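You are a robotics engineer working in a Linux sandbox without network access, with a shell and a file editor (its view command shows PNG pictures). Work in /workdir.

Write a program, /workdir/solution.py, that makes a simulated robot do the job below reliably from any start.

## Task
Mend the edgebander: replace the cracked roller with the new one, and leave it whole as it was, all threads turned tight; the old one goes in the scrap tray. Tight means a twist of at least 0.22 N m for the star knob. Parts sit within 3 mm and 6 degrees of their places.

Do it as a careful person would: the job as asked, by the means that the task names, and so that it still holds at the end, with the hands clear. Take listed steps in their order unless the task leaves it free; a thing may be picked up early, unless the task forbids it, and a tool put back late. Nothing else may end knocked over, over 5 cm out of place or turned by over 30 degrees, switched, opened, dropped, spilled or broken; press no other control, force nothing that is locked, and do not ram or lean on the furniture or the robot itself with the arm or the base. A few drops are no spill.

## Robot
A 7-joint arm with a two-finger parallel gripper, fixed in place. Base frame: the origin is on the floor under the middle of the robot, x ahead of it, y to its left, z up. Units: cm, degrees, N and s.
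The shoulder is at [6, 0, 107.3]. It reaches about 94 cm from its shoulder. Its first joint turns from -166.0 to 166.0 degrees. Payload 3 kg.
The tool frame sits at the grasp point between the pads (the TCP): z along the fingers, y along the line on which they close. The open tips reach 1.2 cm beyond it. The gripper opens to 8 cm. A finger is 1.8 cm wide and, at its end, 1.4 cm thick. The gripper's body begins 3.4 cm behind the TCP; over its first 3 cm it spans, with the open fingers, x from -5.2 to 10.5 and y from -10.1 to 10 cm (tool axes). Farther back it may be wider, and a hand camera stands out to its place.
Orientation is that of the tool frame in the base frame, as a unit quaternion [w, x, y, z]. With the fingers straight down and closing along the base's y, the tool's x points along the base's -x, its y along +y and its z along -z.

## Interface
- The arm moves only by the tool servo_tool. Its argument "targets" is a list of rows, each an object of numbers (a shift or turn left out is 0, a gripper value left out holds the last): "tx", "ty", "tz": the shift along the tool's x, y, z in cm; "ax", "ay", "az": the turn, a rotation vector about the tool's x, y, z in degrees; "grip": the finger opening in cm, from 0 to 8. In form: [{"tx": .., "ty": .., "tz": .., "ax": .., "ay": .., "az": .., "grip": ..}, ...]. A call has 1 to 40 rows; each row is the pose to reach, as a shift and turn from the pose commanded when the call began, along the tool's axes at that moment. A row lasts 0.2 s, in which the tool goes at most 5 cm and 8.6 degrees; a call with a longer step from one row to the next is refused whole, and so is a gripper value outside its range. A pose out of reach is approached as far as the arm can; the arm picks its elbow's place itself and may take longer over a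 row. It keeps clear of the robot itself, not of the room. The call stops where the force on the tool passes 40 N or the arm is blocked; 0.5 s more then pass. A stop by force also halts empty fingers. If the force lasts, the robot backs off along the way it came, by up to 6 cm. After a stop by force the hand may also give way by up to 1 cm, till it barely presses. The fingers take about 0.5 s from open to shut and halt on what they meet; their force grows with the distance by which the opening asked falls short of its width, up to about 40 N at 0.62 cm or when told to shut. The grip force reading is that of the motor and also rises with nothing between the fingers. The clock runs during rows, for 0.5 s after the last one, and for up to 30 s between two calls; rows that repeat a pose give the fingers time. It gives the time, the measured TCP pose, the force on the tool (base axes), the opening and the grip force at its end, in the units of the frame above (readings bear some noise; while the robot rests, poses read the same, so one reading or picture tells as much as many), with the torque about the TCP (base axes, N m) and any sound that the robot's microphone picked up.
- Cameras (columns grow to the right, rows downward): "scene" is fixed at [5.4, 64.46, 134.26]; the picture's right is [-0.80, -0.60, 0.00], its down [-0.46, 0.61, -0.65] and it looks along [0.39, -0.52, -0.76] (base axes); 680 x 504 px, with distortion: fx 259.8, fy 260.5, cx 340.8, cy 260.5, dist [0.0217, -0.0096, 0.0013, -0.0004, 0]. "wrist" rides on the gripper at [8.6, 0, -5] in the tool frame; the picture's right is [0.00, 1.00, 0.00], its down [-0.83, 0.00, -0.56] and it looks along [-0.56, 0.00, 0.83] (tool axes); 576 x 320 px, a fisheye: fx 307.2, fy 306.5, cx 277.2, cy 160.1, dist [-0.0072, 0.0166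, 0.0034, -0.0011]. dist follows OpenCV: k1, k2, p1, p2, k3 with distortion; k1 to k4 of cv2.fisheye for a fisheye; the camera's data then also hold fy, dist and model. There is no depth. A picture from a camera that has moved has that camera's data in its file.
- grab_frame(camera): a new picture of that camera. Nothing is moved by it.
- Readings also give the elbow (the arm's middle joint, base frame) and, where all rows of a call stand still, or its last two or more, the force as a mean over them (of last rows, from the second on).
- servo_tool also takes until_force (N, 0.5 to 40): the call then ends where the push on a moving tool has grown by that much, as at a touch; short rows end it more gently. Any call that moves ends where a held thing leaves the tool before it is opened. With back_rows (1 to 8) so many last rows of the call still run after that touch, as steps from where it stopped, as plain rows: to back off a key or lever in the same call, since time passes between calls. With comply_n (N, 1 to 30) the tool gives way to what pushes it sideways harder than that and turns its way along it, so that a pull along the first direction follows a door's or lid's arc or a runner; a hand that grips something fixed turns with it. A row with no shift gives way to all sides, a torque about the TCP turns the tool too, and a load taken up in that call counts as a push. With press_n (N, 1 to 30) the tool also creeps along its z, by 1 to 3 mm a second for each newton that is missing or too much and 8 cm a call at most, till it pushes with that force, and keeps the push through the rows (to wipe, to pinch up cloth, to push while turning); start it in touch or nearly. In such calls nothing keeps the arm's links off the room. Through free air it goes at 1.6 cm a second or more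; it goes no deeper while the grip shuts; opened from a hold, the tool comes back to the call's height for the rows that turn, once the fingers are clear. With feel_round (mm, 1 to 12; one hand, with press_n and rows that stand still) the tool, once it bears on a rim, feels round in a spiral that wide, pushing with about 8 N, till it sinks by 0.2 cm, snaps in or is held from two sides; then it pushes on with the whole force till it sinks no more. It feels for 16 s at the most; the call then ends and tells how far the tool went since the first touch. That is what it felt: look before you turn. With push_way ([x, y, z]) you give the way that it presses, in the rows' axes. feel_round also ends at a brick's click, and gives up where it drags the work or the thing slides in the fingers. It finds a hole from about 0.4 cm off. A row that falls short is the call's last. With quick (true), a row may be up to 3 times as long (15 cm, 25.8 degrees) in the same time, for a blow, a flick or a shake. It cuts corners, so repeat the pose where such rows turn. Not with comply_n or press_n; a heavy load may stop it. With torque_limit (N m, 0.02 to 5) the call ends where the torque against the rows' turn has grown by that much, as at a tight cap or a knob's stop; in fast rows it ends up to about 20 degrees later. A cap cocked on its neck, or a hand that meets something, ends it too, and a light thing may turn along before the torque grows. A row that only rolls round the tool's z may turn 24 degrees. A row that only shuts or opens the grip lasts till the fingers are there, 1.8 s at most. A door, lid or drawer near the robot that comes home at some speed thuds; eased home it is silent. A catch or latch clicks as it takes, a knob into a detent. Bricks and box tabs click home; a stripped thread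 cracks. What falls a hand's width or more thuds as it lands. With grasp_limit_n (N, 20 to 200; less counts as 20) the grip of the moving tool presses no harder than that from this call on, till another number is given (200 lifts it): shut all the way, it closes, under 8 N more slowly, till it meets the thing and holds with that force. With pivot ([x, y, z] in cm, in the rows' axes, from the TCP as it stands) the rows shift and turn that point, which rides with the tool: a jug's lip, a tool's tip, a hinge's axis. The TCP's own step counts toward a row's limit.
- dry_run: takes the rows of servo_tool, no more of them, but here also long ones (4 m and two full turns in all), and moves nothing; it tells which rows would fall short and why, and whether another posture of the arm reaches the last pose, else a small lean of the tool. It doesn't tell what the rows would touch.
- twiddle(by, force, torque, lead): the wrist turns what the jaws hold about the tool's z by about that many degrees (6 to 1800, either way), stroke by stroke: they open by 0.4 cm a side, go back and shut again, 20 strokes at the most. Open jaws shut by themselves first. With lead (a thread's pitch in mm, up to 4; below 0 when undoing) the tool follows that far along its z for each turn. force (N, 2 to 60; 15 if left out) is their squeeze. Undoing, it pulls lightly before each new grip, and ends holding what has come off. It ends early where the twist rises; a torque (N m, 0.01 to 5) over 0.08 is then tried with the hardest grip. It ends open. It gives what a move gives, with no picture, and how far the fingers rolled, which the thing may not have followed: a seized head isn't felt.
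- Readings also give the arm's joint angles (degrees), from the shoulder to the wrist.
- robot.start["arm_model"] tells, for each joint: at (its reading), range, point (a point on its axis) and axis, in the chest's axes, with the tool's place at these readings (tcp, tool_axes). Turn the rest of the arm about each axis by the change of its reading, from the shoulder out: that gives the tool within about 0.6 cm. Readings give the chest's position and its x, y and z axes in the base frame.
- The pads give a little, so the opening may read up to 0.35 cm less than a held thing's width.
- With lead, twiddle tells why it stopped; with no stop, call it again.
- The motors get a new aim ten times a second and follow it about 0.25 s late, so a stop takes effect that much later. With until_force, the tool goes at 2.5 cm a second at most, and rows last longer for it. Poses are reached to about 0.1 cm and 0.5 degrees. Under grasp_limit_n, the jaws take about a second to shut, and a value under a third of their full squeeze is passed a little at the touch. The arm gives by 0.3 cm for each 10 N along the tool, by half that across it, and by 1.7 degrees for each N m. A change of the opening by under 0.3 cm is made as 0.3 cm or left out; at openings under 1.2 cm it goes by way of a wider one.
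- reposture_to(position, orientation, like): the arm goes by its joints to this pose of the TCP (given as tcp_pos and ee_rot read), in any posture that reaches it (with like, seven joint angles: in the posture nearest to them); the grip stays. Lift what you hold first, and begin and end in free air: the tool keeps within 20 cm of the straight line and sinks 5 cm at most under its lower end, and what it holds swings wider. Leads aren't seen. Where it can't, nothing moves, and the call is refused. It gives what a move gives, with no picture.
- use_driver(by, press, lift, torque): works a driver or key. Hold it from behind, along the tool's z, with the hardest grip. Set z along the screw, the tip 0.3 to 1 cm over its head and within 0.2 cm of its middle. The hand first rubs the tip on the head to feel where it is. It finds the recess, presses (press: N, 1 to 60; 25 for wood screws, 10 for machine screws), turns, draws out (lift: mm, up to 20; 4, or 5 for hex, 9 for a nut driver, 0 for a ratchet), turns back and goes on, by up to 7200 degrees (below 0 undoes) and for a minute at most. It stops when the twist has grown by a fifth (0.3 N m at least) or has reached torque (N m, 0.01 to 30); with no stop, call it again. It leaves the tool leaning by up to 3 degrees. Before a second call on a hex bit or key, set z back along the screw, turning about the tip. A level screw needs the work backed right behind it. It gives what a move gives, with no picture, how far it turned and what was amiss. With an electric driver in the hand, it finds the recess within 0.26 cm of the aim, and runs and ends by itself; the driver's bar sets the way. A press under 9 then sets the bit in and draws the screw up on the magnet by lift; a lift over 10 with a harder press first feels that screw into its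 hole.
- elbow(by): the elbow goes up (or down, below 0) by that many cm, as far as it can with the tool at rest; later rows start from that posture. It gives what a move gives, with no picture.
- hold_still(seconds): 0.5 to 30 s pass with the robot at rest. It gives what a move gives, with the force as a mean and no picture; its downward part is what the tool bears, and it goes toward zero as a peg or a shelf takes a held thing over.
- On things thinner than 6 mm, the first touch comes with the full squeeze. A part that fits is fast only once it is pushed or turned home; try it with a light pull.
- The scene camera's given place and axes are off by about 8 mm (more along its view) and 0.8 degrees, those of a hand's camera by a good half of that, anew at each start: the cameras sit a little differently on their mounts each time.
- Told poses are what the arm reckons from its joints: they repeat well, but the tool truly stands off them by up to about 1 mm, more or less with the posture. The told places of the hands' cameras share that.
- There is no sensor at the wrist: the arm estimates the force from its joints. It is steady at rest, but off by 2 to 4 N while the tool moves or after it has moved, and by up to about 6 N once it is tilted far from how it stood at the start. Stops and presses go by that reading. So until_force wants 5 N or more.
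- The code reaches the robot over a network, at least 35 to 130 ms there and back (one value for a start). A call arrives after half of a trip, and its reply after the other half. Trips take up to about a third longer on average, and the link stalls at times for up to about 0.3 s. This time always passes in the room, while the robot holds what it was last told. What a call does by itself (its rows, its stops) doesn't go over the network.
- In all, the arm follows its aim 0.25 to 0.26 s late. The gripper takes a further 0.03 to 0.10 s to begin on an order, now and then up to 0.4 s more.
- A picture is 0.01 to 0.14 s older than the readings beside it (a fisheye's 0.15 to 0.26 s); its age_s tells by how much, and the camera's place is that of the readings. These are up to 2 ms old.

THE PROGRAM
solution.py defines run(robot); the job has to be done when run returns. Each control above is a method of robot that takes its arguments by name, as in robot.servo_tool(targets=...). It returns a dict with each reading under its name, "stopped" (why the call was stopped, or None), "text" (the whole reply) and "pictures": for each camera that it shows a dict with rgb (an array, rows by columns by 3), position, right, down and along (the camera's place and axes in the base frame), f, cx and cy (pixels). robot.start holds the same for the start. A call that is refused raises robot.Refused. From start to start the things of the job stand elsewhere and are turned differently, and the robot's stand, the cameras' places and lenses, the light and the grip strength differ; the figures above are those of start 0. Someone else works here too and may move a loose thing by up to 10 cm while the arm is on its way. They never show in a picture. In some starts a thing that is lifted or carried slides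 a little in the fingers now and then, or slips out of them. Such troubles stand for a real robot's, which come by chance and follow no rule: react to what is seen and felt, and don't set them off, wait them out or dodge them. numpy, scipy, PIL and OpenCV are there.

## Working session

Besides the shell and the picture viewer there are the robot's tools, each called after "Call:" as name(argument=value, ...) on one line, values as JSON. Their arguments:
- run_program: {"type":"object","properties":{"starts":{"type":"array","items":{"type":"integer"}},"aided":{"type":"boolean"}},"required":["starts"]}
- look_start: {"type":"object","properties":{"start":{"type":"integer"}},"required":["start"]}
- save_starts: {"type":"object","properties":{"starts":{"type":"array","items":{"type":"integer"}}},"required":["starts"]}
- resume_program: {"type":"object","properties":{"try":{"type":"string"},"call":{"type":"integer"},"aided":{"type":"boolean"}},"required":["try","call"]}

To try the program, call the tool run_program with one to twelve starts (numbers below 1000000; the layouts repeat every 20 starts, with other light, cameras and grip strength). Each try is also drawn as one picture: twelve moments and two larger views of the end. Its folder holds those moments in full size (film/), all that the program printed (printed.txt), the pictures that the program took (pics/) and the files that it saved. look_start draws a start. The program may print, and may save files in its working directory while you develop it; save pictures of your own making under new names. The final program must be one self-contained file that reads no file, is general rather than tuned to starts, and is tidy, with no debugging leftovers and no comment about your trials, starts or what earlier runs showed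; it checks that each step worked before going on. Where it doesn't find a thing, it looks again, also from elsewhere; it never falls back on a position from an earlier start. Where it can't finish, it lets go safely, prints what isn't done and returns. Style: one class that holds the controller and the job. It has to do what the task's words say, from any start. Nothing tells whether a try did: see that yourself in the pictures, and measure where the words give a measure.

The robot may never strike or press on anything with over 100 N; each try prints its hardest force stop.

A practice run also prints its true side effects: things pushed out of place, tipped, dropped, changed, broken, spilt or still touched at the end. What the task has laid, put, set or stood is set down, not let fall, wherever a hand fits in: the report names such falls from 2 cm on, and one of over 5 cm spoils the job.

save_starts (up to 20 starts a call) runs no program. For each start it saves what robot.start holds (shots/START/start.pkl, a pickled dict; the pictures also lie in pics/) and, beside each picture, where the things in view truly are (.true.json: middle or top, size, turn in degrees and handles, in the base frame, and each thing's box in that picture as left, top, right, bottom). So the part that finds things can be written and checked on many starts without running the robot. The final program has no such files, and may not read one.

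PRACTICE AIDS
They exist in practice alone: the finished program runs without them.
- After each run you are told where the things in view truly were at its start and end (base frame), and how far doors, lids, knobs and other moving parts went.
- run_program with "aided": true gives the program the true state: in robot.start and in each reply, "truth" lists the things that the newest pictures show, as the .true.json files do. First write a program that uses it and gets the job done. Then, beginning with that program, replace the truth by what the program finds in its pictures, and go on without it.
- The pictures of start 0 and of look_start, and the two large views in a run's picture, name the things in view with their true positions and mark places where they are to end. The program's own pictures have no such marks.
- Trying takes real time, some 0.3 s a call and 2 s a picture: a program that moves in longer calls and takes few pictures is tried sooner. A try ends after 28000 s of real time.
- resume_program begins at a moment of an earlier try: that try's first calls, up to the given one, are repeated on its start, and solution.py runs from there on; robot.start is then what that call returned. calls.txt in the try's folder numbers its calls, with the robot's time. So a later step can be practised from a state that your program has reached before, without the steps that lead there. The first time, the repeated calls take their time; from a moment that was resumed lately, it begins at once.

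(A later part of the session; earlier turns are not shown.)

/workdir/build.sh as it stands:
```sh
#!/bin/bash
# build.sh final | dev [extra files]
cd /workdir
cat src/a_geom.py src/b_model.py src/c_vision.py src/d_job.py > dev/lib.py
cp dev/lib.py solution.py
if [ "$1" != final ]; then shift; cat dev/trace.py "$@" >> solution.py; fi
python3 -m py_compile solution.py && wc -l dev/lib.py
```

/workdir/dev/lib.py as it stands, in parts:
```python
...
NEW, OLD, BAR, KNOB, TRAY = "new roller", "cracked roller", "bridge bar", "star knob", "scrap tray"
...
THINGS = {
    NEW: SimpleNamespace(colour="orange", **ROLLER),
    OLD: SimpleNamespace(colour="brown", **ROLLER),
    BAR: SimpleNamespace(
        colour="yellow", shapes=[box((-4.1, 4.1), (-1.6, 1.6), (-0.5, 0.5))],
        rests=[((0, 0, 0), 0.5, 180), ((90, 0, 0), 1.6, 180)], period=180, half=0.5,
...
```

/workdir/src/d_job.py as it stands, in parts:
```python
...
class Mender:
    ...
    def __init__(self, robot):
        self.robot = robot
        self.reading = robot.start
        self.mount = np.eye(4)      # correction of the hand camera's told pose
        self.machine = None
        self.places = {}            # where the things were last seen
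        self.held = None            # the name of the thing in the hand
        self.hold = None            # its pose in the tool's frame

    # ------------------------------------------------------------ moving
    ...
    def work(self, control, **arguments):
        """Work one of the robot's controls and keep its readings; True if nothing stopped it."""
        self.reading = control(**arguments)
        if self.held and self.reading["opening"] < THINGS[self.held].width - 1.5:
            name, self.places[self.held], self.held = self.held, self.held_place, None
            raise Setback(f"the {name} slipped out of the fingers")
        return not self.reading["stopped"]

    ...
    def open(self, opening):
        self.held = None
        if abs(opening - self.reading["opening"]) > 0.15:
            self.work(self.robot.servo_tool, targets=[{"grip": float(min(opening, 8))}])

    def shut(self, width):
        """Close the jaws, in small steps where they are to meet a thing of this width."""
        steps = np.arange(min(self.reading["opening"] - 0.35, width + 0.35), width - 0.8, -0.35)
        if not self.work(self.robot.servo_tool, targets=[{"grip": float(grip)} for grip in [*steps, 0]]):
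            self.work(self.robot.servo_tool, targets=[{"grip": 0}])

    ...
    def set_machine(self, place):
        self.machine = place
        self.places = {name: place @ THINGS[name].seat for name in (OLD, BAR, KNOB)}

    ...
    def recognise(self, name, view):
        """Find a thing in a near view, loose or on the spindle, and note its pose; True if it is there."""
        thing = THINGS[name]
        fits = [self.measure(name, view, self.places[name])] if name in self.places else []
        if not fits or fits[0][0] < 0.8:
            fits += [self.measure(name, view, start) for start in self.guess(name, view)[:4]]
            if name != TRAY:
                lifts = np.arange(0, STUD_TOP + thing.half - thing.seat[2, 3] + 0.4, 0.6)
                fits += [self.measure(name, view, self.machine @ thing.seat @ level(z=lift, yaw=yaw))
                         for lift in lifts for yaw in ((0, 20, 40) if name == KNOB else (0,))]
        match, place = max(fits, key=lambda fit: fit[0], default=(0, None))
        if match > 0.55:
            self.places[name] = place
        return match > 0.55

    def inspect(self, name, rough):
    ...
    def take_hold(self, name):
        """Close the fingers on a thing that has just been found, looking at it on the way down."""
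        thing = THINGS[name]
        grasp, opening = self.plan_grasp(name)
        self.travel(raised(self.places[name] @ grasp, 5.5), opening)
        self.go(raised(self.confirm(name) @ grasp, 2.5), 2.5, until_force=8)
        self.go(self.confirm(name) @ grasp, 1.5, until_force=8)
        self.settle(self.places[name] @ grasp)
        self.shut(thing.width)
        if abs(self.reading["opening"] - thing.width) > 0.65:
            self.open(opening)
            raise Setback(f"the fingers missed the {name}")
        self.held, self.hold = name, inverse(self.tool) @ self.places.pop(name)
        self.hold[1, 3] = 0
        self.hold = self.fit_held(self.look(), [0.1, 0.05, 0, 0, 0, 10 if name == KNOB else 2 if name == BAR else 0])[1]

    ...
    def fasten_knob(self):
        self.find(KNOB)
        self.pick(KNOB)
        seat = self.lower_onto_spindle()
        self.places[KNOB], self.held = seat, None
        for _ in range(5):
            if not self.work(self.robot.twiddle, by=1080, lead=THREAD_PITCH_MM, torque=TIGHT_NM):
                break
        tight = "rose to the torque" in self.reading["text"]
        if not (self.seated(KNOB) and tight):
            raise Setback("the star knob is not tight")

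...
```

```bash
cd /workdir && python3 - <<'E'
p='src/d_job.py'; s=open(p).read()
s=s.replace('''        if match > 0.55:
            self.places[name] = place
        return match > 0.55
''','''        there = match > (0.4 if name == TRAY else 0.55)
        if there:
            self.places[name] = place
        return there
''')
s=s.replace("[0.1, 0.05, 0, 0, 0, 10 if name","[0.1, 0.1, 0, 0, 0, 10 if name")
s=s.replace('''            self.held = None
            self.work(self.robot.twiddle, by=-1080''','''            self.held = None
            self.shut(THINGS[KNOB].width)
            self.work(self.robot.twiddle, by=-1080''')
s=s.replace('''        for _ in range(5):
            if not self.work(self.robot.twiddle''','''        for _ in range(5):
            self.shut(THINGS[KNOB].width)
            if not self.work(self.robot.twiddle''')
open(p,'w').write(s)
E
./build.sh dev
cat > dev/brief.sh <<'E'
#!/bin/bash
# brief.sh run : the notable lines of a log
f=/workdir/runs/$1/log.txt
cut -c1-${2:-190} $f | grep -E "SETBACK|REFUSED|passed its limit|left the tool|TRUE-HELD|fit_held|set_machine.*mount \[[^0]|twidd|feel_round|cpu|blocked|fell short|recognise.*NO" | sed 's/stopped in row/row/; s/the force on the tool//; s/changed by as much.*/changed/; s/{.by.: //; s/, .lead.[^}]*}//; s/^ *//'
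E
chmod +x dev/brief.sh
```

```text
957 dev/lib.py
```

Call:
run_program(starts=[0,1,3,4,5,6], aided=true)

```text
start 0: the program ran to its end; ended at 440 s after 189 calls; force stops 0; side effects: none; picture: runs/010_start0/film.png
truly, at the start (base frame, cm): roller middle [14.7, 56.3, 76.1], turned -36.0 degrees; bridge bar middle [40.4, 46.0, 81.6], turned -45.0 degrees; star knob middle [38.6, 44.3, 83.2], turned -45.0 degrees; cracked roller middle [38.6, 44.3, 78.9], turned -45.0 degrees; scrap top [21.0, 65.1, 74.4], turned 125.0 degrees; screw foot middle [48.3, 24.6, 75.6], turned -45.0 degrees; leg socket middle [54.2, 18.6, 75.7], turned -51.0 degrees; screw foot middle [54.3, 30.6, 75.6], turned -45.0 degrees; leg socket middle [60.2, 24.6, 75.7], turned -47.0 degrees
truly, at the end (base frame, cm): roller middle [38.6, 44.3, 78.9], turned -35.0 degrees; bridge bar middle [40.3, 46.1, 81.6], turned -45.0 degrees; star knob middle [28.6, 47.8, 77.5], turned -176.0 degrees; cracked roller middle [21.2, 65.2, 76.5], turned -45.0 degrees; scrap top [21.0, 65.1, 74.4], turned 125.0 degrees; scrap tray middle [21.0, 65.1, 75.4], turned 125.0 degrees; edgebander leaflet middle [48.4, 73.8, 87.3], turned -27.0 degrees; screw foot middle [48.3, 24.6, 75.6], turned -45.0 degrees; screw foot middle [54.3, 30.6, 75.6], turned -45.0 degrees; screw foot middle [60.3, 36.6, 75.6], turned -45.0 degrees; screw foot middle [66.3, 42.6, 75.6], turned -45.0 degrees; leg socket middle [54.2, 18.6, 75.7], turned -51.0 degrees; leg socket middle [60.2, 24.6, 75.7], turned -47.0 degrees; leg socket middle [66.2, 30.6, 75.7], turned -43.0 degrees
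Setback in the step 'screw the star knob tight': the star knob is no longer where it was.
Setback in the step 'screw the star knob tight': the fingers have no room around the star knob.
Setback in the step 'screw the star knob tight': the fingers have no room around the star knob.
Not done: screw the star knob tight.

start 1: the program ran to its end; ended at 721 s after 249 calls; force stops 0; side effects: none; picture: runs/010_start1/film.png
truly, at the start (base frame, cm): roller middle [12.5, 42.8, 76.1], turned -105.0 degrees; bridge bar middle [36.8, 35.4, 81.6], turned -45.0 degrees; star knob middle [35.1, 33.7, 83.2], turned -45.0 degrees; cracked roller middle [35.1, 33.7, 78.9], turned -45.0 degrees; scrap top [7.0, 62.2, 74.4], turned -45.0 degrees; screw foot middle [44.8, 13.9, 75.6], turned -45.0 degrees; screw foot middle [50.8, 20.0, 75.6], turned -45.0 degrees; screw foot middle [56.8, 26.0, 75.6], turned -45.0 degrees; leg socket middle [50.7, 8.0, 75.7], turned -51.0 degrees; leg socket middle [56.7, 14.0, 75.7], turned -47.0 degrees; leg socket middle [62.7, 20.0, 75.7], turned -43.0 degrees; screw foot middle [62.8, 32.0, 75.6], turned -45.0 degrees
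truly, at the end (base frame, cm): roller middle [35.1, 33.6, 78.9], turned -105.0 degrees; bridge bar middle [36.8, 35.4, 81.6], turned -45.0 degrees; star knob middle [35.1, 33.7, 83.2], turned 139.0 degrees; cracked roller middle [7.3, 62.5, 76.5], turned -45.0 degrees; scrap top [7.0, 62.2, 74.4], turned -45.0 degrees; screw foot middle [50.8, 20.0, 75.6], turned -45.0 degrees; screw foot middle [44.8, 13.9, 75.6], turned -45.0 degrees; screw foot middle [56.8, 26.0, 75.6], turned -45.0 degrees; screw foot middle [62.8, 32.0, 75.6], turned -45.0 degrees; leg socket middle [56.7, 14.0, 75.7], turned -47.0 degrees; leg socket middle [50.7, 8.0, 75.7], turned -51.0 degrees; leg socket middle [62.7, 20.0, 75.7], turned -43.0 degrees; leg socket middle [68.7, 26.0, 75.7], turned -39.0 degrees
Setback in the step 'fit the new roller': the new roller does not go down the spindle.
The edgebander is mended.

start 3: the program ran to its end; ended at 672 s after 227 calls; force stops 0; side effects: none; picture: runs/010_start3/film.png
truly, at the start (base frame, cm): roller middle [14.6, 43.3, 76.1], turned -104.0 degrees; bridge bar middle [40.4, 39.0, 81.6], turned -45.0 degrees; star knob middle [38.6, 37.2, 83.2], turned -45.0 degrees; cracked roller middle [38.6, 37.2, 78.9], turned -45.0 degrees; scrap top [12.7, 56.7, 74.4], turned -124.0 degrees; scrap tray middle [12.7, 56.7, 75.4], turned -124.0 degrees
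truly, at the end (base frame, cm): roller middle [38.6, 37.2, 78.9], turned -105.0 degrees; bridge bar middle [40.4, 39.0, 81.6], turned -45.0 degrees; star knob middle [38.6, 37.2, 83.2], turned 139.0 degrees; cracked roller middle [12.7, 56.7, 76.5], turned -45.0 degrees; scrap top [12.7, 56.7, 74.4], turned -124.0 degrees; screw foot middle [54.3, 23.5, 75.6], turned -45.0 degrees; screw foot middle [48.3, 17.5, 75.6], turned -45.0 degrees; screw foot middle [60.3, 29.5, 75.6], turned -45.0 degrees; edgebander leaflet middle [46.2, 68.5, 87.3], turned -43.0 degrees; screw foot middle [66.3, 35.5, 75.6], turned -45.0 degrees; leg socket middle [60.2, 17.5, 75.7], turned -47.0 degrees; leg socket middle [54.2, 11.5, 75.7], turned -51.0 degrees; leg socket middle [66.3, 23.5, 75.7], turned -43.0 degrees; scrap tray middle [12.7, 56.7, 75.4], turned -124.0 degrees; leg socket middle [72.3, 29.6, 75.7], turned -39.0 degrees
Setback in the step 'put the cracked roller in the scrap tray': the cracked roller slipped out of the fingers.
The edgebander is mended.

start 4: the program ran to its end; ended at 629 s after 208 calls; force stops 0; side effects: none; picture: runs/010_start4/film.png
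truly, at the start (base frame, cm): roller middle [53.2, -29.0, 76.1], turned 127.0 degrees; bridge bar middle [35.4, -43.9, 81.6], turned -135.0 degrees; star knob middle [33.7, -42.1, 83.2], turned -135.0 degrees; cracked roller middle [33.7, -42.1, 78.9], turned -135.0 degrees; scrap top [62.2, -14.1, 74.4], turned -135.0 degrees; screw foot middle [13.9, -51.8, 75.6], turned -135.0 degrees; screw foot middle [19.9, -57.8, 75.6], turned -135.0 degrees
truly, at the end (base frame, cm): roller middle [33.6, -42.2, 78.9], turned 126.0 degrees; bridge bar middle [35.4, -43.9, 81.6], turned -135.0 degrees; star knob middle [33.7, -42.1, 83.2], turned -10.0 degrees; cracked roller middle [62.5, -14.3, 76.5], turned -135.0 degrees; scrap top [62.2, -14.1, 74.4], turned -135.0 degrees; screw foot middle [19.9, -57.8, 75.6], turned -135.0 degrees; screw foot middle [13.9, -51.8, 75.6], turned -135.0 degrees; screw foot middle [26.0, -63.9, 75.6], turned -135.0 degrees; screw foot middle [32.0, -69.9, 75.6], turned -135.0 degrees; leg socket middle [14.0, -63.8, 75.7], turned -137.0 degrees; leg socket middle [8.0, -57.8, 75.7], turned -141.0 degrees; leg socket middle [20.0, -69.8, 75.7], turned -133.0 degrees; leg socket middle [26.0, -75.8, 75.7], turned -129.0 degrees; edgebander leaflet middle [73.8, -46.5, 87.3], turned -116.0 degrees
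The edgebander is mended.

start 5: the program ran to its end; ended at 619 s after 204 calls; force stops 0; side effects: none; picture: runs/010_start5/film.png
truly, at the start (base frame, cm): roller middle [24.3, 54.0, 76.1], turned -152.0 degrees; bridge bar middle [47.4, 46.0, 81.6], turned -45.0 degrees; star knob middle [45.7, 44.3, 83.2], turned -45.0 degrees; cracked roller middle [45.7, 44.3, 78.9], turned -45.0 degrees; scrap top [15.9, 63.4, 74.4], turned 171.0 degrees; screw foot middle [55.4, 24.5, 75.6], turned -45.0 degrees; leg socket middle [61.3, 18.6, 75.7], turned -51.0 degrees; screw foot middle [61.4, 30.5, 75.6], turned -45.0 degrees; leg socket middle [67.3, 24.6, 75.7], turned -47.0 degrees
truly, at the end (base frame, cm): roller middle [45.7, 44.3, 78.9], turned -121.0 degrees; bridge bar middle [47.4, 46.0, 81.6], turned -45.0 degrees; star knob middle [45.7, 44.3, 83.2], turned 140.0 degrees; cracked roller middle [15.9, 63.5, 76.5], turned -45.0 degrees; scrap top [15.9, 63.4, 74.4], turned 171.0 degrees; screw foot middle [61.4, 30.5, 75.6], turned -45.0 degrees; screw foot middle [55.4, 24.5, 75.6], turned -45.0 degrees; screw foot middle [67.4, 36.6, 75.6], turned -45.0 degrees; screw foot middle [73.4, 42.6, 75.6], turned -45.0 degrees; leg socket middle [67.3, 24.6, 75.7], turned -47.0 degrees; leg socket middle [61.3, 18.6, 75.7], turned -51.0 degrees; edgebander leaflet middle [61.5, 76.0, 87.3], turned -41.0 degrees; leg socket middle [73.3, 30.6, 75.7], turned -43.0 degrees; leg socket middle [79.3, 36.6, 75.7], turned -39.0 degrees; scrap tray middle [15.9, 63.4, 75.4], turned 171.0 degrees
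The edgebander is mended.

start 6: the program ran to its end; ended at 476 s after 202 calls; force stops 0; side effects: none; picture: runs/010_start6/film.png
truly, at the start (base frame, cm): roller middle [23.1, 58.7, 76.1], turned -168.0 degrees; bridge bar middle [43.9, 42.5, 81.6], turned -45.0 degrees; star knob middle [42.1, 40.7, 83.2], turned -45.0 degrees; cracked roller middle [42.1, 40.7, 78.9], turned -45.0 degrees; scrap top [14.1, 69.3, 74.4], turned -45.0 degrees
truly, at the end (base frame, cm): roller middle [42.1, 40.7, 78.9], turned -168.0 degrees; bridge bar middle [43.9, 42.5, 81.6], turned -45.0 degrees; star knob middle [29.3, 44.7, 77.5], turned -175.0 degrees; cracked roller middle [14.4, 69.6, 76.5], turned -45.0 degrees; scrap top [14.1, 69.3, 74.4], turned -45.0 degrees; scrap tray middle [14.1, 69.3, 75.4], turned -45.0 degrees; edgebander leaflet middle [36.8, 76.4, 87.3], turned -50.0 degrees; screw foot middle [51.8, 21.0, 75.6], turned -45.0 degrees; screw foot middle [57.8, 27.0, 75.6], turned -45.0 degrees; screw foot middle [63.9, 33.0, 75.6], turned -45.0 degrees; screw foot middle [69.9, 39.0, 75.6], turned -45.0 degrees; leg socket middle [57.8, 15.1, 75.7], turned -51.0 degrees; leg socket middle [63.8, 21.1, 75.7], turned -47.0 degrees
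Setback in the step 'screw the star knob tight': the star knob slipped out of the fingers.
Setback in the step 'screw the star knob tight': the fingers have no room around the star knob.
Setback in the step 'screw the star knob tight': the fingers have no room around the star knob.
Not done: screw the star knob tight.
```

```bash
cd /workdir; for s in 0 1 3 6; do echo == $s; dev/brief.sh 010_start$s 150 | grep -v twidd; done; grep -A14 "SETBACK in confirm" runs/010_start0/log.txt | grep -E "TRUE|recog"
```

```text
== 0
set_machine [38.51 44.27 76.4 ] 45.03 mount [-0.48 -0.19  0.17] [-0.19 -0.64  0.34]
fit_held 0.34 (-0.16 0.03 0.81 | -0.4 -0.0 -29.5) was (0.11 0.00 0.81 | -0.4 -0.0 -29.7)
#85 pic 22 wrist TRUE-HELD bridge bar [-0.03 -0.    0.86] t0
fit_held 0.97 (-0.01 -0.02 0.89 | -0.3 0.1 0.0) was (-0.00 0.00 0.89 | -0.3 0.1 0.0)
fit_held 1.00 (-0.03 -0.00 1.44 | 0.3 -0.0 -0.1) was (-0.02 0.00 1.44 | 0.3 -0.0 -0.1)
fit_held 0.74 (0.03 -0.01 1.48 | 0.0 0.4 44.9) was (0.01 0.00 1.48 | 0.0 0.4 44.9)
#135 pic 34 wrist TRUE-HELD roller [-0.06  0.01  1.57] t0
fit_held 0.97 (0.04 0.02 1.48 | 0.0 0.4 44.9) was (0.03 -0.01 1.48 | 0.0 0.4 44.9)
#158 pic 39 wrist TRUE-HELD bridge bar [-0.09 -0.07  1.05] t0
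fit_held 0.98 (-0.07 -0.02 1.03 | 0.0 -0.1 -0.2) was (-0.08 0.00 1.03 | 0.0 -0.1 -0.1)
#162 pic 40 wrist TRUE-HELD bridge bar [-0.06 -0.06  1.01] t0
fit_held 0.94 (-0.04 -0.02 1.03 | 0.0 -0.1 0.3) was (-0.07 -0.02 1.03 | 0.0 -0.1 -0.2)
SETBACK in pick : the star knob is no longer where it was
SETBACK in plan_grasp : the fingers have no room around the star knob
SETBACK in plan_grasp : the fingers have no room around the star knob
cpu 12 s
== 1
set_machine [35.08 33.61 76.42] 44.94 mount [-0.11 -0.17  0.95] [-0.66 -0.1   0.36]
fit_held 0.16 (-0.17 -0.14 0.82 | 0.1 -0.3 -23.4) was (-0.07 0.00 0.82 | 0.1 -0.3 -29.8)
#85 pic 22 wrist TRUE-HELD bridge bar [-0.1   0.08  0.9 ] t0
fit_held 0.88 (-0.11 0.02 0.92 | 0.3 0.1 -0.2) was (-0.09 0.00 0.92 | 0.3 0.1 -0.2)
fit_held 0.93 (0.03 -0.01 1.48 | -0.0 0.4 0.2) was (0.03 0.00 1.48 | -0.0 0.4 0.2)
#132 pic 33 wrist TRUE-HELD roller [0.07 0.05 1.57] t0
fit_held 0.92 (0.05 0.03 1.52 | 0.2 -0.2 29.8) was (0.02 0.00 1.52 | 0.2 -0.2 29.8)
#136 pic 34 wrist TRUE-HELD roller [0.03 0.07 1.91] t0
fit_held 0.68 (0.23 -0.04 1.52 | 0.2 -0.2 29.8) was (0.05 0.03 1.52 | 0.2 -0.2 29.8)
#143 servo t401 {'press_n': 10, 'feel_round': 4, 'push_way': [np.float64(-0.01034921340174087), np.float64(-0.006402462516373853), np.float64(0.
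#145 servo t407 {'press_n': 10, 'feel_round': 4, 'push_way': [np.float64(-0.0018513570447133447), np.float64(-0.0007585560215636296), np.float64
#147 servo t414 {'press_n': 10, 'feel_round': 4, 'push_way': [np.float64(0.009256436272035195), np.float64(0.0037785452600748418), np.float64(0.
#149 servo t420 {'press_n': 10, 'feel_round': 4, 'push_way': [np.float64(0.0021968501810199674), np.float64(0.0052140178248982), np.float64(0.99
#151 servo t431 {'press_n': 10, 'feel_round': 4, 'push_way': [np.float64(0.010374093366840136), np.float64(0.006354057186514612), np.float64(0.9
SETBACK in push_home : the new roller does not go down the spindle
fit_held 0.93 (-0.03 0.02 1.41 | -0.1 0.2 45.4) was (-0.03 0.00 1.41 | -0.1 0.2 45.4)
#178 pic 39 wrist TRUE-HELD roller [-0.05  0.09  1.46] t0
fit_held 1.00 (-0.05 -0.02 1.41 | -0.1 0.2 45.4) was (-0.03 0.02 1.41 | -0.1 0.2 45.4)
fit_held 1.00 (-0.06 -0.00 0.90 | 0.1 0.0 -0.1) was (-0.01 0.00 0.90 | 0.1 0.0 -0.1)
#205 pic 45 wrist TRUE-HELD bridge bar [-0.03  0.01  0.9 ] t0
fit_held 0.91 (-0.09 -0.01 0.90 | 0.1 0.0 0.1) was (-0.06 -0.00 0.90 | 0.1 0.0 -0.1)
#230 pic 50 wrist TRUE-HELD star knob [0.06 0.05 0.79] t0
fit_held 0.74 (0.04 -0.01 0.83 | -0.1 -0.1 -28.9) was (0.04 0.00 0.83 | -0.1 -0.1 -29.8)
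#234 pic 51 wrist TRUE-HELD star knob [0.09 0.06 0.81] t0
fit_held 0.84 (0.05 -0.02 0.83 | -0.1 -0.1 -29.2) was (0.04 -0.01 0.83 | -0.1 -0.1 -28.9)
cpu 12 s
== 3
fit_held 0.45 (-0.28 -0.08 0.83 | -0.1 -0.3 -28.4) was (-0.02 0.00 0.83 | -0.1 -0.3 -30.1)
#85 pic 22 wrist TRUE-HELD bridge bar [-0.06 -0.05  0.82] t0
fit_held 0.96 (-0.15 -0.06 0.93 | -0.1 -0.0 -0.1) was (-0.08 0.00 0.93 | -0.1 -0.0 0.1)
fit_held 0.99 (0.02 -0.06 1.44 | 0.1 -0.3 -0.0) was (-0.01 0.00 1.44 | 0.1 -0.3 -0.0)
#109 servo t343  (-0.07 -0.07 9.13 y-0.0 t0.1) o0.00 F[0.1, -0.1, -0.2] Tz-0.17 q7 14 STOP row 10: the held thing left the tool; the 
SETBACK in pick : the cracked roller slipped out of the fingers
fit_held 1.00 (0.08 -0.06 1.44 | 0.0 -0.4 45.4) was (0.09 0.00 1.44 | 0.0 -0.4 45.4)
#153 pic 39 wrist TRUE-HELD roller [-0.14  0.01  1.46] t0
fit_held 0.84 (-0.11 -0.08 1.44 | 0.0 0.4 45.4) was (-0.07 0.00 1.44 | 0.0 0.4 45.4)
#157 pic 40 wrist TRUE-HELD roller [-0.13 -0.03  1.45] t0
fit_held 1.00 (-0.09 -0.03 1.44 | 0.0 0.4 45.4) was (-0.11 -0.08 1.44 | 0.0 0.4 45.4)
fit_held 1.00 (0.01 -0.04 0.94 | 0.1 -0.2 0.3) was (-0.00 0.00 0.94 | 0.1 -0.2 -0.1)
#183 pic 46 wrist TRUE-HELD bridge bar [ 0.03 -0.    0.94] t0
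fit_held 0.93 (0.00 -0.05 0.94 | 0.1 -0.2 0.2) was (0.01 -0.04 0.94 | 0.1 -0.2 0.3)
#208 pic 51 wrist TRUE-HELD star knob [ 0.05 -0.05  0.74] t0
fit_held 0.60 (0.03 -0.06 0.83 | 0.1 0.1 -28.5) was (-0.00 0.00 0.83 | 0.1 0.1 -30.0)
#212 pic 52 wrist TRUE-HELD star knob [-0.   -0.07  0.98] t0
fit_held 0.81 (0.14 -0.04 0.83 | 0.1 0.1 -28.1) was (0.03 -0.06 0.83 | 0.1 0.1 -28.5)
cpu 12 s
== 6
set_machine [42.14 40.71 76.43] 45.05 mount [ 0.09 -0.09 -0.84] [ 0.34 -0.06  0.38]
fit_held 0.44 (-0.16 -0.07 0.90 | -0.2 -0.2 -29.3) was (0.05 0.00 0.90 | -0.2 -0.2 -30.1)
#85 pic 22 wrist TRUE-HELD bridge bar [-0.08 -0.05  0.96] t0
fit_held 0.89 (-0.04 -0.04 0.96 | -0.3 0.0 -0.1) was (-0.04 0.00 0.96 | -0.3 0.0 0.2)
#109 pic 27 wrist TRUE-HELD cracked roller [-0.06  0.03  1.45] t0
fit_held 1.00 (-0.05 -0.04 1.42 | 0.1 0.0 0.2) was (-0.00 0.00 1.42 | 0.1 0.0 0.2)
#132 pic 33 wrist TRUE-HELD roller [-0.08 -0.04  1.44] t0
fit_held 0.93 (-0.02 -0.01 1.38 | 0.0 0.1 44.9) was (0.01 0.00 1.38 | 0.0 0.1 44.9)
#136 pic 34 wrist TRUE-HELD roller [-0.03 -0.06  1.42] t0
fit_held 1.00 (-0.04 -0.02 1.38 | 0.0 0.1 44.9) was (-0.02 -0.01 1.38 | 0.0 0.1 44.9)
fit_held 1.00 (-0.02 -0.04 0.88 | -0.2 0.3 -0.1) was (-0.01 0.00 0.88 | -0.2 0.3 -0.2)
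#163 pic 40 wrist TRUE-HELD bridge bar [-0.01 -0.05  0.93] t0
fit_held 0.96 (-0.00 -0.05 0.88 | -0.2 0.3 0.1) was (-0.02 -0.04 0.88 | -0.2 0.3 -0.1)
#188 pic 45 wrist TRUE-HELD star knob [-0.   -0.02  0.76] t0
fit_held 0.67 (-0.01 -0.05 0.81 | -0.1 -0.4 -30.2) was (0.01 0.00 0.81 | -0.1 -0.4 -29.6)
#190 servo t461  (-6.40 11.97 6.42 y20.0 t0.3) o0.00 F[-3.1, 2.6, -1.2] Tz0.18 q7 12 STOP row 4: the held thing left the tool; the co
SETBACK in lower_onto_spindle : the star knob slipped out of the fingers
SETBACK in plan_grasp : the fingers have no room around the star knob
SETBACK in plan_grasp : the fingers have no room around the star knob
cpu 12 s
```

```bash
cd /workdir && flt(){ cut -c1-${1:-170} | sed 's/stopped in row/row/; s/the force on the tool//; s/changed by as much.*/changed/; s/^ *//'; }; echo; grep -A40 "^fasten_knob" runs/010_start0/log.txt | flt | head -32; echo =====; grep -B3 -A12 "SETBACK in lower" runs/010_start6/log.txt | flt; echo ====; grep -B3 -A28 "SETBACK in pick" runs/010_start3/log.txt | flt; echo ====;  sed -n '/#136 pic/,/#152/p' runs/010_start1/log.txt | sed "s/'push_way[^]]*\]//" | flt 420
```

```text
fasten_knob []
find [star knob]
#173 servo t422  (-6.19 12.04 13.26 y0.2 t0.1) o7.04 F[0.1, 0.0, 0.8] Tz0.26 q7 30  
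#174 servo t424  (-6.16 11.95 10.98 y0.2 t0.1) o7.04 F[0.4, 0.7, 1.7] Tz0.34 q7 32  
#175 pic 42 wrist
measure star knob 1.00 (-6.47 11.94 1.11 y49.5 t0.0)
recognise star knob (-6.47 11.94 1.11 y49.5 t0.0)
pick [star knob]
plan_grasp [(-6.47 11.94 1.96 y19.5 t0.0) 5.40]
#176 servo t425  (-6.19 11.96 10.95 y-0.3 t0.3) o5.44 F[-1.2, 0.4, 0.2] Tz0.15 q7 32  
#177 servo t426  (-6.41 11.95 11.00 y19.5 t0.2) o5.44 F[0.5, 0.7, 1.3] Tz0.20 q7 14  
#178 servo t428  (-6.49 11.97 7.46 y19.5 t0.2) o5.44 F[-0.4, 0.9, 0.6] Tz0.35 q7 17  
#179 pic 43 wrist TRUE star knob [-4.51  9.5   1.1 ] y-131 t0
SETBACK in pick : the star knob is no longer where it was
let_go []
#180 servo t430  (-6.50 11.93 13.01 y19.5 t0.2) o5.44 F[-0.1, 0.1, 0.4] Tz0.14 q7 12  
fasten_knob []
find [star knob]
#181 servo t431  (-6.50 11.93 13.01 y19.5 t0.2) o7.04 F[-0.2, 0.0, 0.4] Tz0.14 q7 12  
#182 servo t432  (-6.48 11.89 13.00 y0.0 t0.4) o7.04 F[-1.4, -0.8, 1.6] Tz0.22 q7 30  
#183 servo t434  (-6.48 11.98 11.06 y0.0 t0.2) o7.04 F[-0.9, 0.1, 0.6] Tz0.26 q7 32  
#184 pic 44 wrist
measure star knob 0.80 (-4.17 9.46 1.17 y169.4 t180.0)
measure star knob 0.99 (-4.57 9.53 1.13 y-10.4 t0.0)
measure star knob 0.63 (-4.92 9.57 1.56 y-4.0 t90.0)
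measure star knob 0.99 (-4.57 9.53 1.13 y-10.4 t0.0)
recognise star knob (-4.57 9.53 1.13 y-10.4 t0.0)
pick [star knob]
SETBACK in plan_grasp : the fingers have no room around the star knob
let_go []
#185 servo t436  (-6.47 11.97 13.00 y0.0 t0.3) o7.04 F[-0.3, -0.2, -0.2] Tz0.04 q7 30  
fasten_knob []
=====
#189 servo t460  (-6.34 11.97 2.98 y19.9 t0.4) o3.02 F[-3.7, 1.5, -1.2] Tz-0.05 q7 15  
lower_onto_spindle []
#190 servo t461  (-6.40 11.97 6.42 y20.0 t0.3) o0.00 F[-3.1, 2.6, -1.2] Tz0.18 q7 12 STOP row 4: the held thing left the tool; the commanded pose is now 
SETBACK in lower_onto_spindle : the star knob slipped out of the fingers
let_go []
#191 servo t463  (-6.38 11.96 12.98 y20.0 t0.3) o0.00 F[0.0, 1.4, -2.0] Tz-0.06 q7 4  
fasten_knob []
find [star knob]
#192 servo t464  (-6.39 11.98 13.63 y20.0 t0.3) o0.00 F[0.0, 2.0, -1.8] Tz-0.10 q7 4  
#193 servo t466  (-6.40 11.99 13.63 y20.0 t0.3) o6.99 F[0.0, 1.9, -1.7] Tz-0.11 q7 4  
#194 servo t467  (-6.37 11.82 13.66 y-0.1 t0.1) o6.99 F[1.5, 0.2, -0.7] Tz0.00 q7 23  
#195 pic 46 wrist TRUE star knob [-6.25 11.91  1.07] y-130 t0
measure star knob 1.00 (-5.89 11.88 1.18 y170.6 t180.0)
measure star knob 1.00 (-5.89 11.88 1.18 y170.6 t180.0)
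measure star knob 1.00 (-6.19 11.87 1.13 y-10.1 t0.0)
measure star knob 1.00 (-6.19 11.87 1.13 y-10.1 t0.0)
====
#108 pic 27 wrist
fit_held 0.99 (0.02 -0.06 1.44 | 0.1 -0.3 -0.0) was (-0.01 0.00 1.44 | 0.1 -0.3 -0.0)
#109 servo t343  (-0.07 -0.07 9.13 y-0.0 t0.1) o0.00 F[0.1, -0.1, -0.2] Tz-0.17 q7 14 STOP row 10: the held thing left the tool; the commanded pose is no
SETBACK in pick : the cracked roller slipped out of the fingers
let_go []
#110 servo t345  (-0.09 -0.09 13.02 y-0.0 t0.3) o0.00 F[-0.2, 0.3, -0.6] Tz-0.16 q7 10  
scrap_old_roller []
find [scrap tray]
#111 servo t346  (-0.09 -0.09 13.02 y-0.0 t0.3) o6.99 F[-0.3, 0.3, -0.7] Tz-0.15 q7 10  
#112 servo t349  (-4.76 32.10 12.97 y-0.0 t0.1) o6.99 F[0.8, 0.6, 1.0] Tz-0.08 q7 52  
#113 servo t351  (-4.77 32.07 11.04 y-0.0 t0.5) o6.99 F[-0.2, 1.5, 0.6] Tz-0.08 q7 54  
#114 pic 28 wrist
measure scrap tray 0.79 (-4.74 32.06 -1.00 y10.8 t0.0)
measure scrap tray 0.79 (-4.74 32.06 -1.00 y10.8 t0.0)
recognise scrap tray (-4.74 32.06 -1.00 y10.8 t0.0)
find [cracked roller]
#115 servo t353  (-4.74 32.04 15.71 y-0.0 t0.5) o6.99 F[0.1, -0.5, -0.2] Tz-0.09 q7 51  
#116 servo t356  (0.03 -0.10 15.55 y0.1 t0.2) o6.99 F[0.0, -1.0, 1.1] Tz-0.05 q7 6  
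#117 pic 29 wrist
measure cracked roller 1.00 (0.07 -0.01 2.34 y-44.7 t0.0)
measure cracked roller 0.52 (0.28 0.01 1.93 y-17.3 t90.0)
measure cracked roller 0.45 (-5.10 -2.11 2.10 y0.1 t90.0)
measure cracked roller 1.00 (0.01 -0.01 2.45 y-0.0 t0.0)
measure cracked roller 1.00 (0.00 -0.01 2.46 y-0.0 t0.0)
measure cracked roller 1.00 (0.00 -0.01 2.46 y-0.0 t0.0)
measure cracked roller 0.99 (-0.00 -0.01 2.48 y-0.0 t0.0)
measure cracked roller 0.99 (-0.01 -0.01 2.49 y-0.0 t0.0)
measure cracked roller 0.99 (-0.01 -0.01 2.50 y-0.0 t0.0)
measure cracked roller 1.00 (-0.01 -0.01 2.50 y-0.0 t0.0)
recognise cracked roller (0.07 -0.01 2.34 y-44.7 t0.0)
#118 servo t359  (0.07 -0.00 11.02 y0.1 t0.2) o6.99 F[-0.6, -0.5, 1.0] Tz0.01 q7 11  
#119 pic 30 wrist
====
#136 pic 34 wrist TRUE-HELD roller [0.03 0.07 1.91] t0
fit_held 0.68 (0.23 -0.04 1.52 | 0.2 -0.2 29.8) was (0.05 0.03 1.52 | 0.2 -0.2 29.8)
machine fit 0.98 (0.01 -0.02 0.00 y-0.0 t0.0)
#137 servo t382  (0.24 -0.01 10.88 y0.1 t0.3) o4.07 F[-2.3, -0.5, 0.2] Tz0.04 q7 -13  
#138 servo t383  (0.23 0.01 10.77 y0.1 t0.3) o4.07 F[-2.1, -1.4, 1.3] Tz0.06 q7 -13  
#139 servo t384  (0.26 0.01 10.83 y-0.4 t0.7) o4.07 F[-2.4, -1.5, 1.8] Tz0.04 q7 -13  
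#140 servo t387 {'until_force': 7} (0.23 0.06 9.66 y-0.3 t0.7) o4.07 F[-2.8, -1.8, -0.8] Tz0.01 q7 -16  
push_home [(0.01 -0.02 2.50 y-29.8 t0.0)]
#141 servo t389 {'until_force': 8} (0.23 0.05 8.72 y-0.3 t0.7) o4.07 F[-1.2, -2.1, 1.6] Tz-0.04 q7 -18 STOP row 7:  changed
#142 servo t390 {'until_force': 8} (0.22 0.06 8.72 y-0.4 t0.7) o4.07 F[-1.4, -0.4, 0.3] Tz0.01 q7 -18 STOP row 3:  changed
#143 servo t401 {'press_n': 10, 'feel_round': 4, } (0.03 0.01 4.42 y-0.4 t0.0) o4.07 F[-2.3, -0.9, 1.8] Tz-0.07 q7 -28 STOP row 2: it sank and bears again, or is held from two sides; the commanded pose is now the measured o 
#144 servo t402 {'until_force': 8} (0.00 0.01 4.42 y-0.4 t0.1) o4.07 F[-3.5, -2.1, 2.4] Tz-0.09 q7 -27 STOP row 3:  changed
#145 servo t407 {'press_n': 10, 'feel_round': 4, } (-0.01 0.01 4.43 y-0.5 t0.6) o4.07 F[-2.1, -0.3, 1.6] Tz-0.03 q7 -28 STOP row 2: it sank and bears again, or is held from two sides; the commanded pose is now the measured o 
#146 servo t408 {'until_force': 8} (-0.01 0.01 4.42 y-0.5 t0.6) o4.07 F[-2.4, -0.1, 3.1] Tz-0.04 q7 -28 STOP row 3:  changed
#147 servo t414 {'press_n': 10, 'feel_round': 4, } (0.05 0.04 4.42 y-0.6 t0.3) o4.07 F[-2.1, -0.8, 3.0] Tz-0.07 q7 -28 STOP row 2: it sank and bears again, or is held from two sides; the commanded pose is now the measured o 
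#148 servo t415 {'until_force': 8} (0.04 0.03 4.42 y-0.6 t0.3) o4.07 F[-3.1, -0.3, 3.2] Tz-0.10 q7 -28 STOP row 3:  changed
#149 servo t420 {'press_n': 10, 'feel_round': 4, } (-0.01 0.01 4.43 y-0.9 t0.8) o4.07 F[-2.3, 0.3, 2.8] Tz-0.08 q7 -28 STOP row 2: it sank and bears again, or is held from two sides; the commanded pose is now the measured o 
#150 servo t421 {'until_force': 8} (-0.01 0.01 4.43 y-0.9 t0.7) o4.07 F[-2.7, -0.4, 3.9] Tz-0.08 q7 -28 STOP row 3:  changed
#151 servo t431 {'press_n': 10, 'feel_round': 4, } (0.04 -0.01 4.42 y-1.1 t0.1) o4.07 F[-4.5, -2.0, 3.6] Tz-0.12 q7 -28 STOP row 2: it sank and bears again, or is held from two sides; the commanded pose is now the measured o 
SETBACK in push_home : the new roller does not go down the spindle
let_go []
park []
set_down [(-6.20 9.00 2.10 y-49.8 t0.0)]
#152 servo t434  (0.07 0.01 11.42 y-1.0 t0.1) o4.07 F[-3.0, -0.8, -0.3] Tz-0.05 q7 -15  
```

```bash
cd /workdir && grep -n "" runs/009_start2/calls.txt | sed -n '53,57p' | cut -c1-150; cat > solution.py <<'E'
def run(robot):
    def knob():
        t=[x for x in robot.grab_frame(camera='wrist')['truth'] if x['name']=='star knob']
        t=t or [x for x in robot.grab_frame(camera='scene')['truth'] if x['name']=='star knob']
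        return t and (t[0]['yaw'], t[0]['centre'][2])
    print('start', knob())
    o=robot.twiddle(by=-120, lead=-1.25, torque=1.0); print('loosened', knob(), o['stopped'])
    for tq in (0.1,0.16,0.22,0.28,0.33,0.4,0.5,0.6,0.8,1.0,1.3):
        robot.servo_tool(targets=[{'grip':g} for g in (3.8,3.4,3.0,2.6,0)])
        o=robot.twiddle(by=300, lead=1.25, torque=tq)
        print(tq, knob(), o['stopped'], [l for l in o['text'].split('chest axes')[-1].split('\n')[1:] if 'rolled' in l or 'sound' in l or 'crack' in l and 'roller' not in l], o['joint angles'][-1])
E
```

```text
53:53 82.6 s servo_tool
54:54 84.4 s servo_tool
55:55 84.5 s grab_frame
56:56 149.7 s twiddle
57:57 153.1 s twiddle
```

Call:
resume_program(try="009_start2", call=55, aided=true)

```text
start 2: the program ran to its end; ended at 303 s after 36 calls; force stops 0; side effects: none; picture: runs/011_start2/film.png
truly, at the start (base frame, cm): roller middle [26.0, 51.9, 76.1], turned 153.0 degrees; bridge bar middle [47.4, 39.0, 81.6], turned -45.0 degrees; star knob middle [45.7, 37.2, 83.2], turned -45.0 degrees; cracked roller middle [45.7, 37.2, 78.9], turned -45.0 degrees; scrap top [17.7, 65.8, 74.4], turned -45.0 degrees; screw foot middle [55.4, 17.5, 75.6], turned -45.0 degrees; screw foot middle [61.4, 23.5, 75.6], turned -45.0 degrees; edgebander leaflet middle [59.2, 61.2, 87.3], turned -56.0 degrees; screw foot middle [67.4, 29.5, 75.6], turned -45.0 degrees; leg socket middle [61.3, 11.5, 75.7], turned -51.0 degrees
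truly, at the end (base frame, cm): roller middle [26.0, 51.9, 76.1], turned 153.0 degrees; bridge bar middle [47.4, 39.0, 81.6], turned -45.0 degrees; star knob middle [45.7, 37.2, 83.2], turned -88.0 degrees; cracked roller middle [45.7, 37.2, 78.9], turned -45.0 degrees; scrap top [17.7, 65.8, 74.4], turned -45.0 degrees; screw foot middle [61.4, 23.5, 75.6], turned -45.0 degrees; screw foot middle [55.4, 17.5, 75.6], turned -45.0 degrees; screw foot middle [67.4, 29.5, 75.6], turned -45.0 degrees; edgebander leaflet middle [59.2, 61.2, 87.3], turned -56.0 degrees; screw foot middle [73.4, 35.5, 75.6], turned -45.0 degrees; leg socket middle [67.3, 17.5, 75.7], turned -47.0 degrees; leg socket middle [61.3, 11.5, 75.7], turned -51.0 degrees; leg socket middle [73.3, 23.5, 75.7], turned -43.0 degrees; leg socket middle [79.3, 29.6, 75.7], turned -39.0 degrees; scrap tray middle [17.7, 65.8, 75.4], turned -45.0 degrees
start (-45.0, 83.2)
loosened (75.0, 83.3) None
0.1 (-49.0, 83.2) the twist at the wrist rose to the torque asked for ['fingers rolled: 112.0'] -21.2
0.16 (-56.0, 83.2) the twist at the wrist rose to the torque asked for ['fingers rolled: 2.0'] -14.8
0.22 (-57.0, 83.2) the twist at the wrist rose to the torque asked for ['fingers rolled: 2.0'] -14.4
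0.28 (-61.0, 83.2) the twist at the wrist rose to the torque asked for ['fingers rolled: 1.0'] -11.1
0.33 (-63.0, 83.2) the twist at the wrist rose to the torque asked for ['fingers rolled: 2.0'] -8.6
0.4 (-69.0, 83.2) the twist at the wrist rose to the torque asked for ['fingers rolled: 1.0'] -4.0
0.5 (-73.0, 83.2) the twist at the wrist rose to the torque asked for ['fingers rolled: 1.0'] 1.0
0.6 (-75.0, 83.2) the twist at the wrist rose to the torque asked for ['fingers rolled: 1.0'] 6.8
0.8 (-83.0, 83.2) the twist at the wrist rose to the torque asked for ['fingers rolled: 140.0'] -31.5
1.0 (-87.0, 83.2) None ['fingers rolled: 300.0'] 85.3
1.3 (-88.0, 83.2) None ['fingers rolled: 300.0'] 24.6
```

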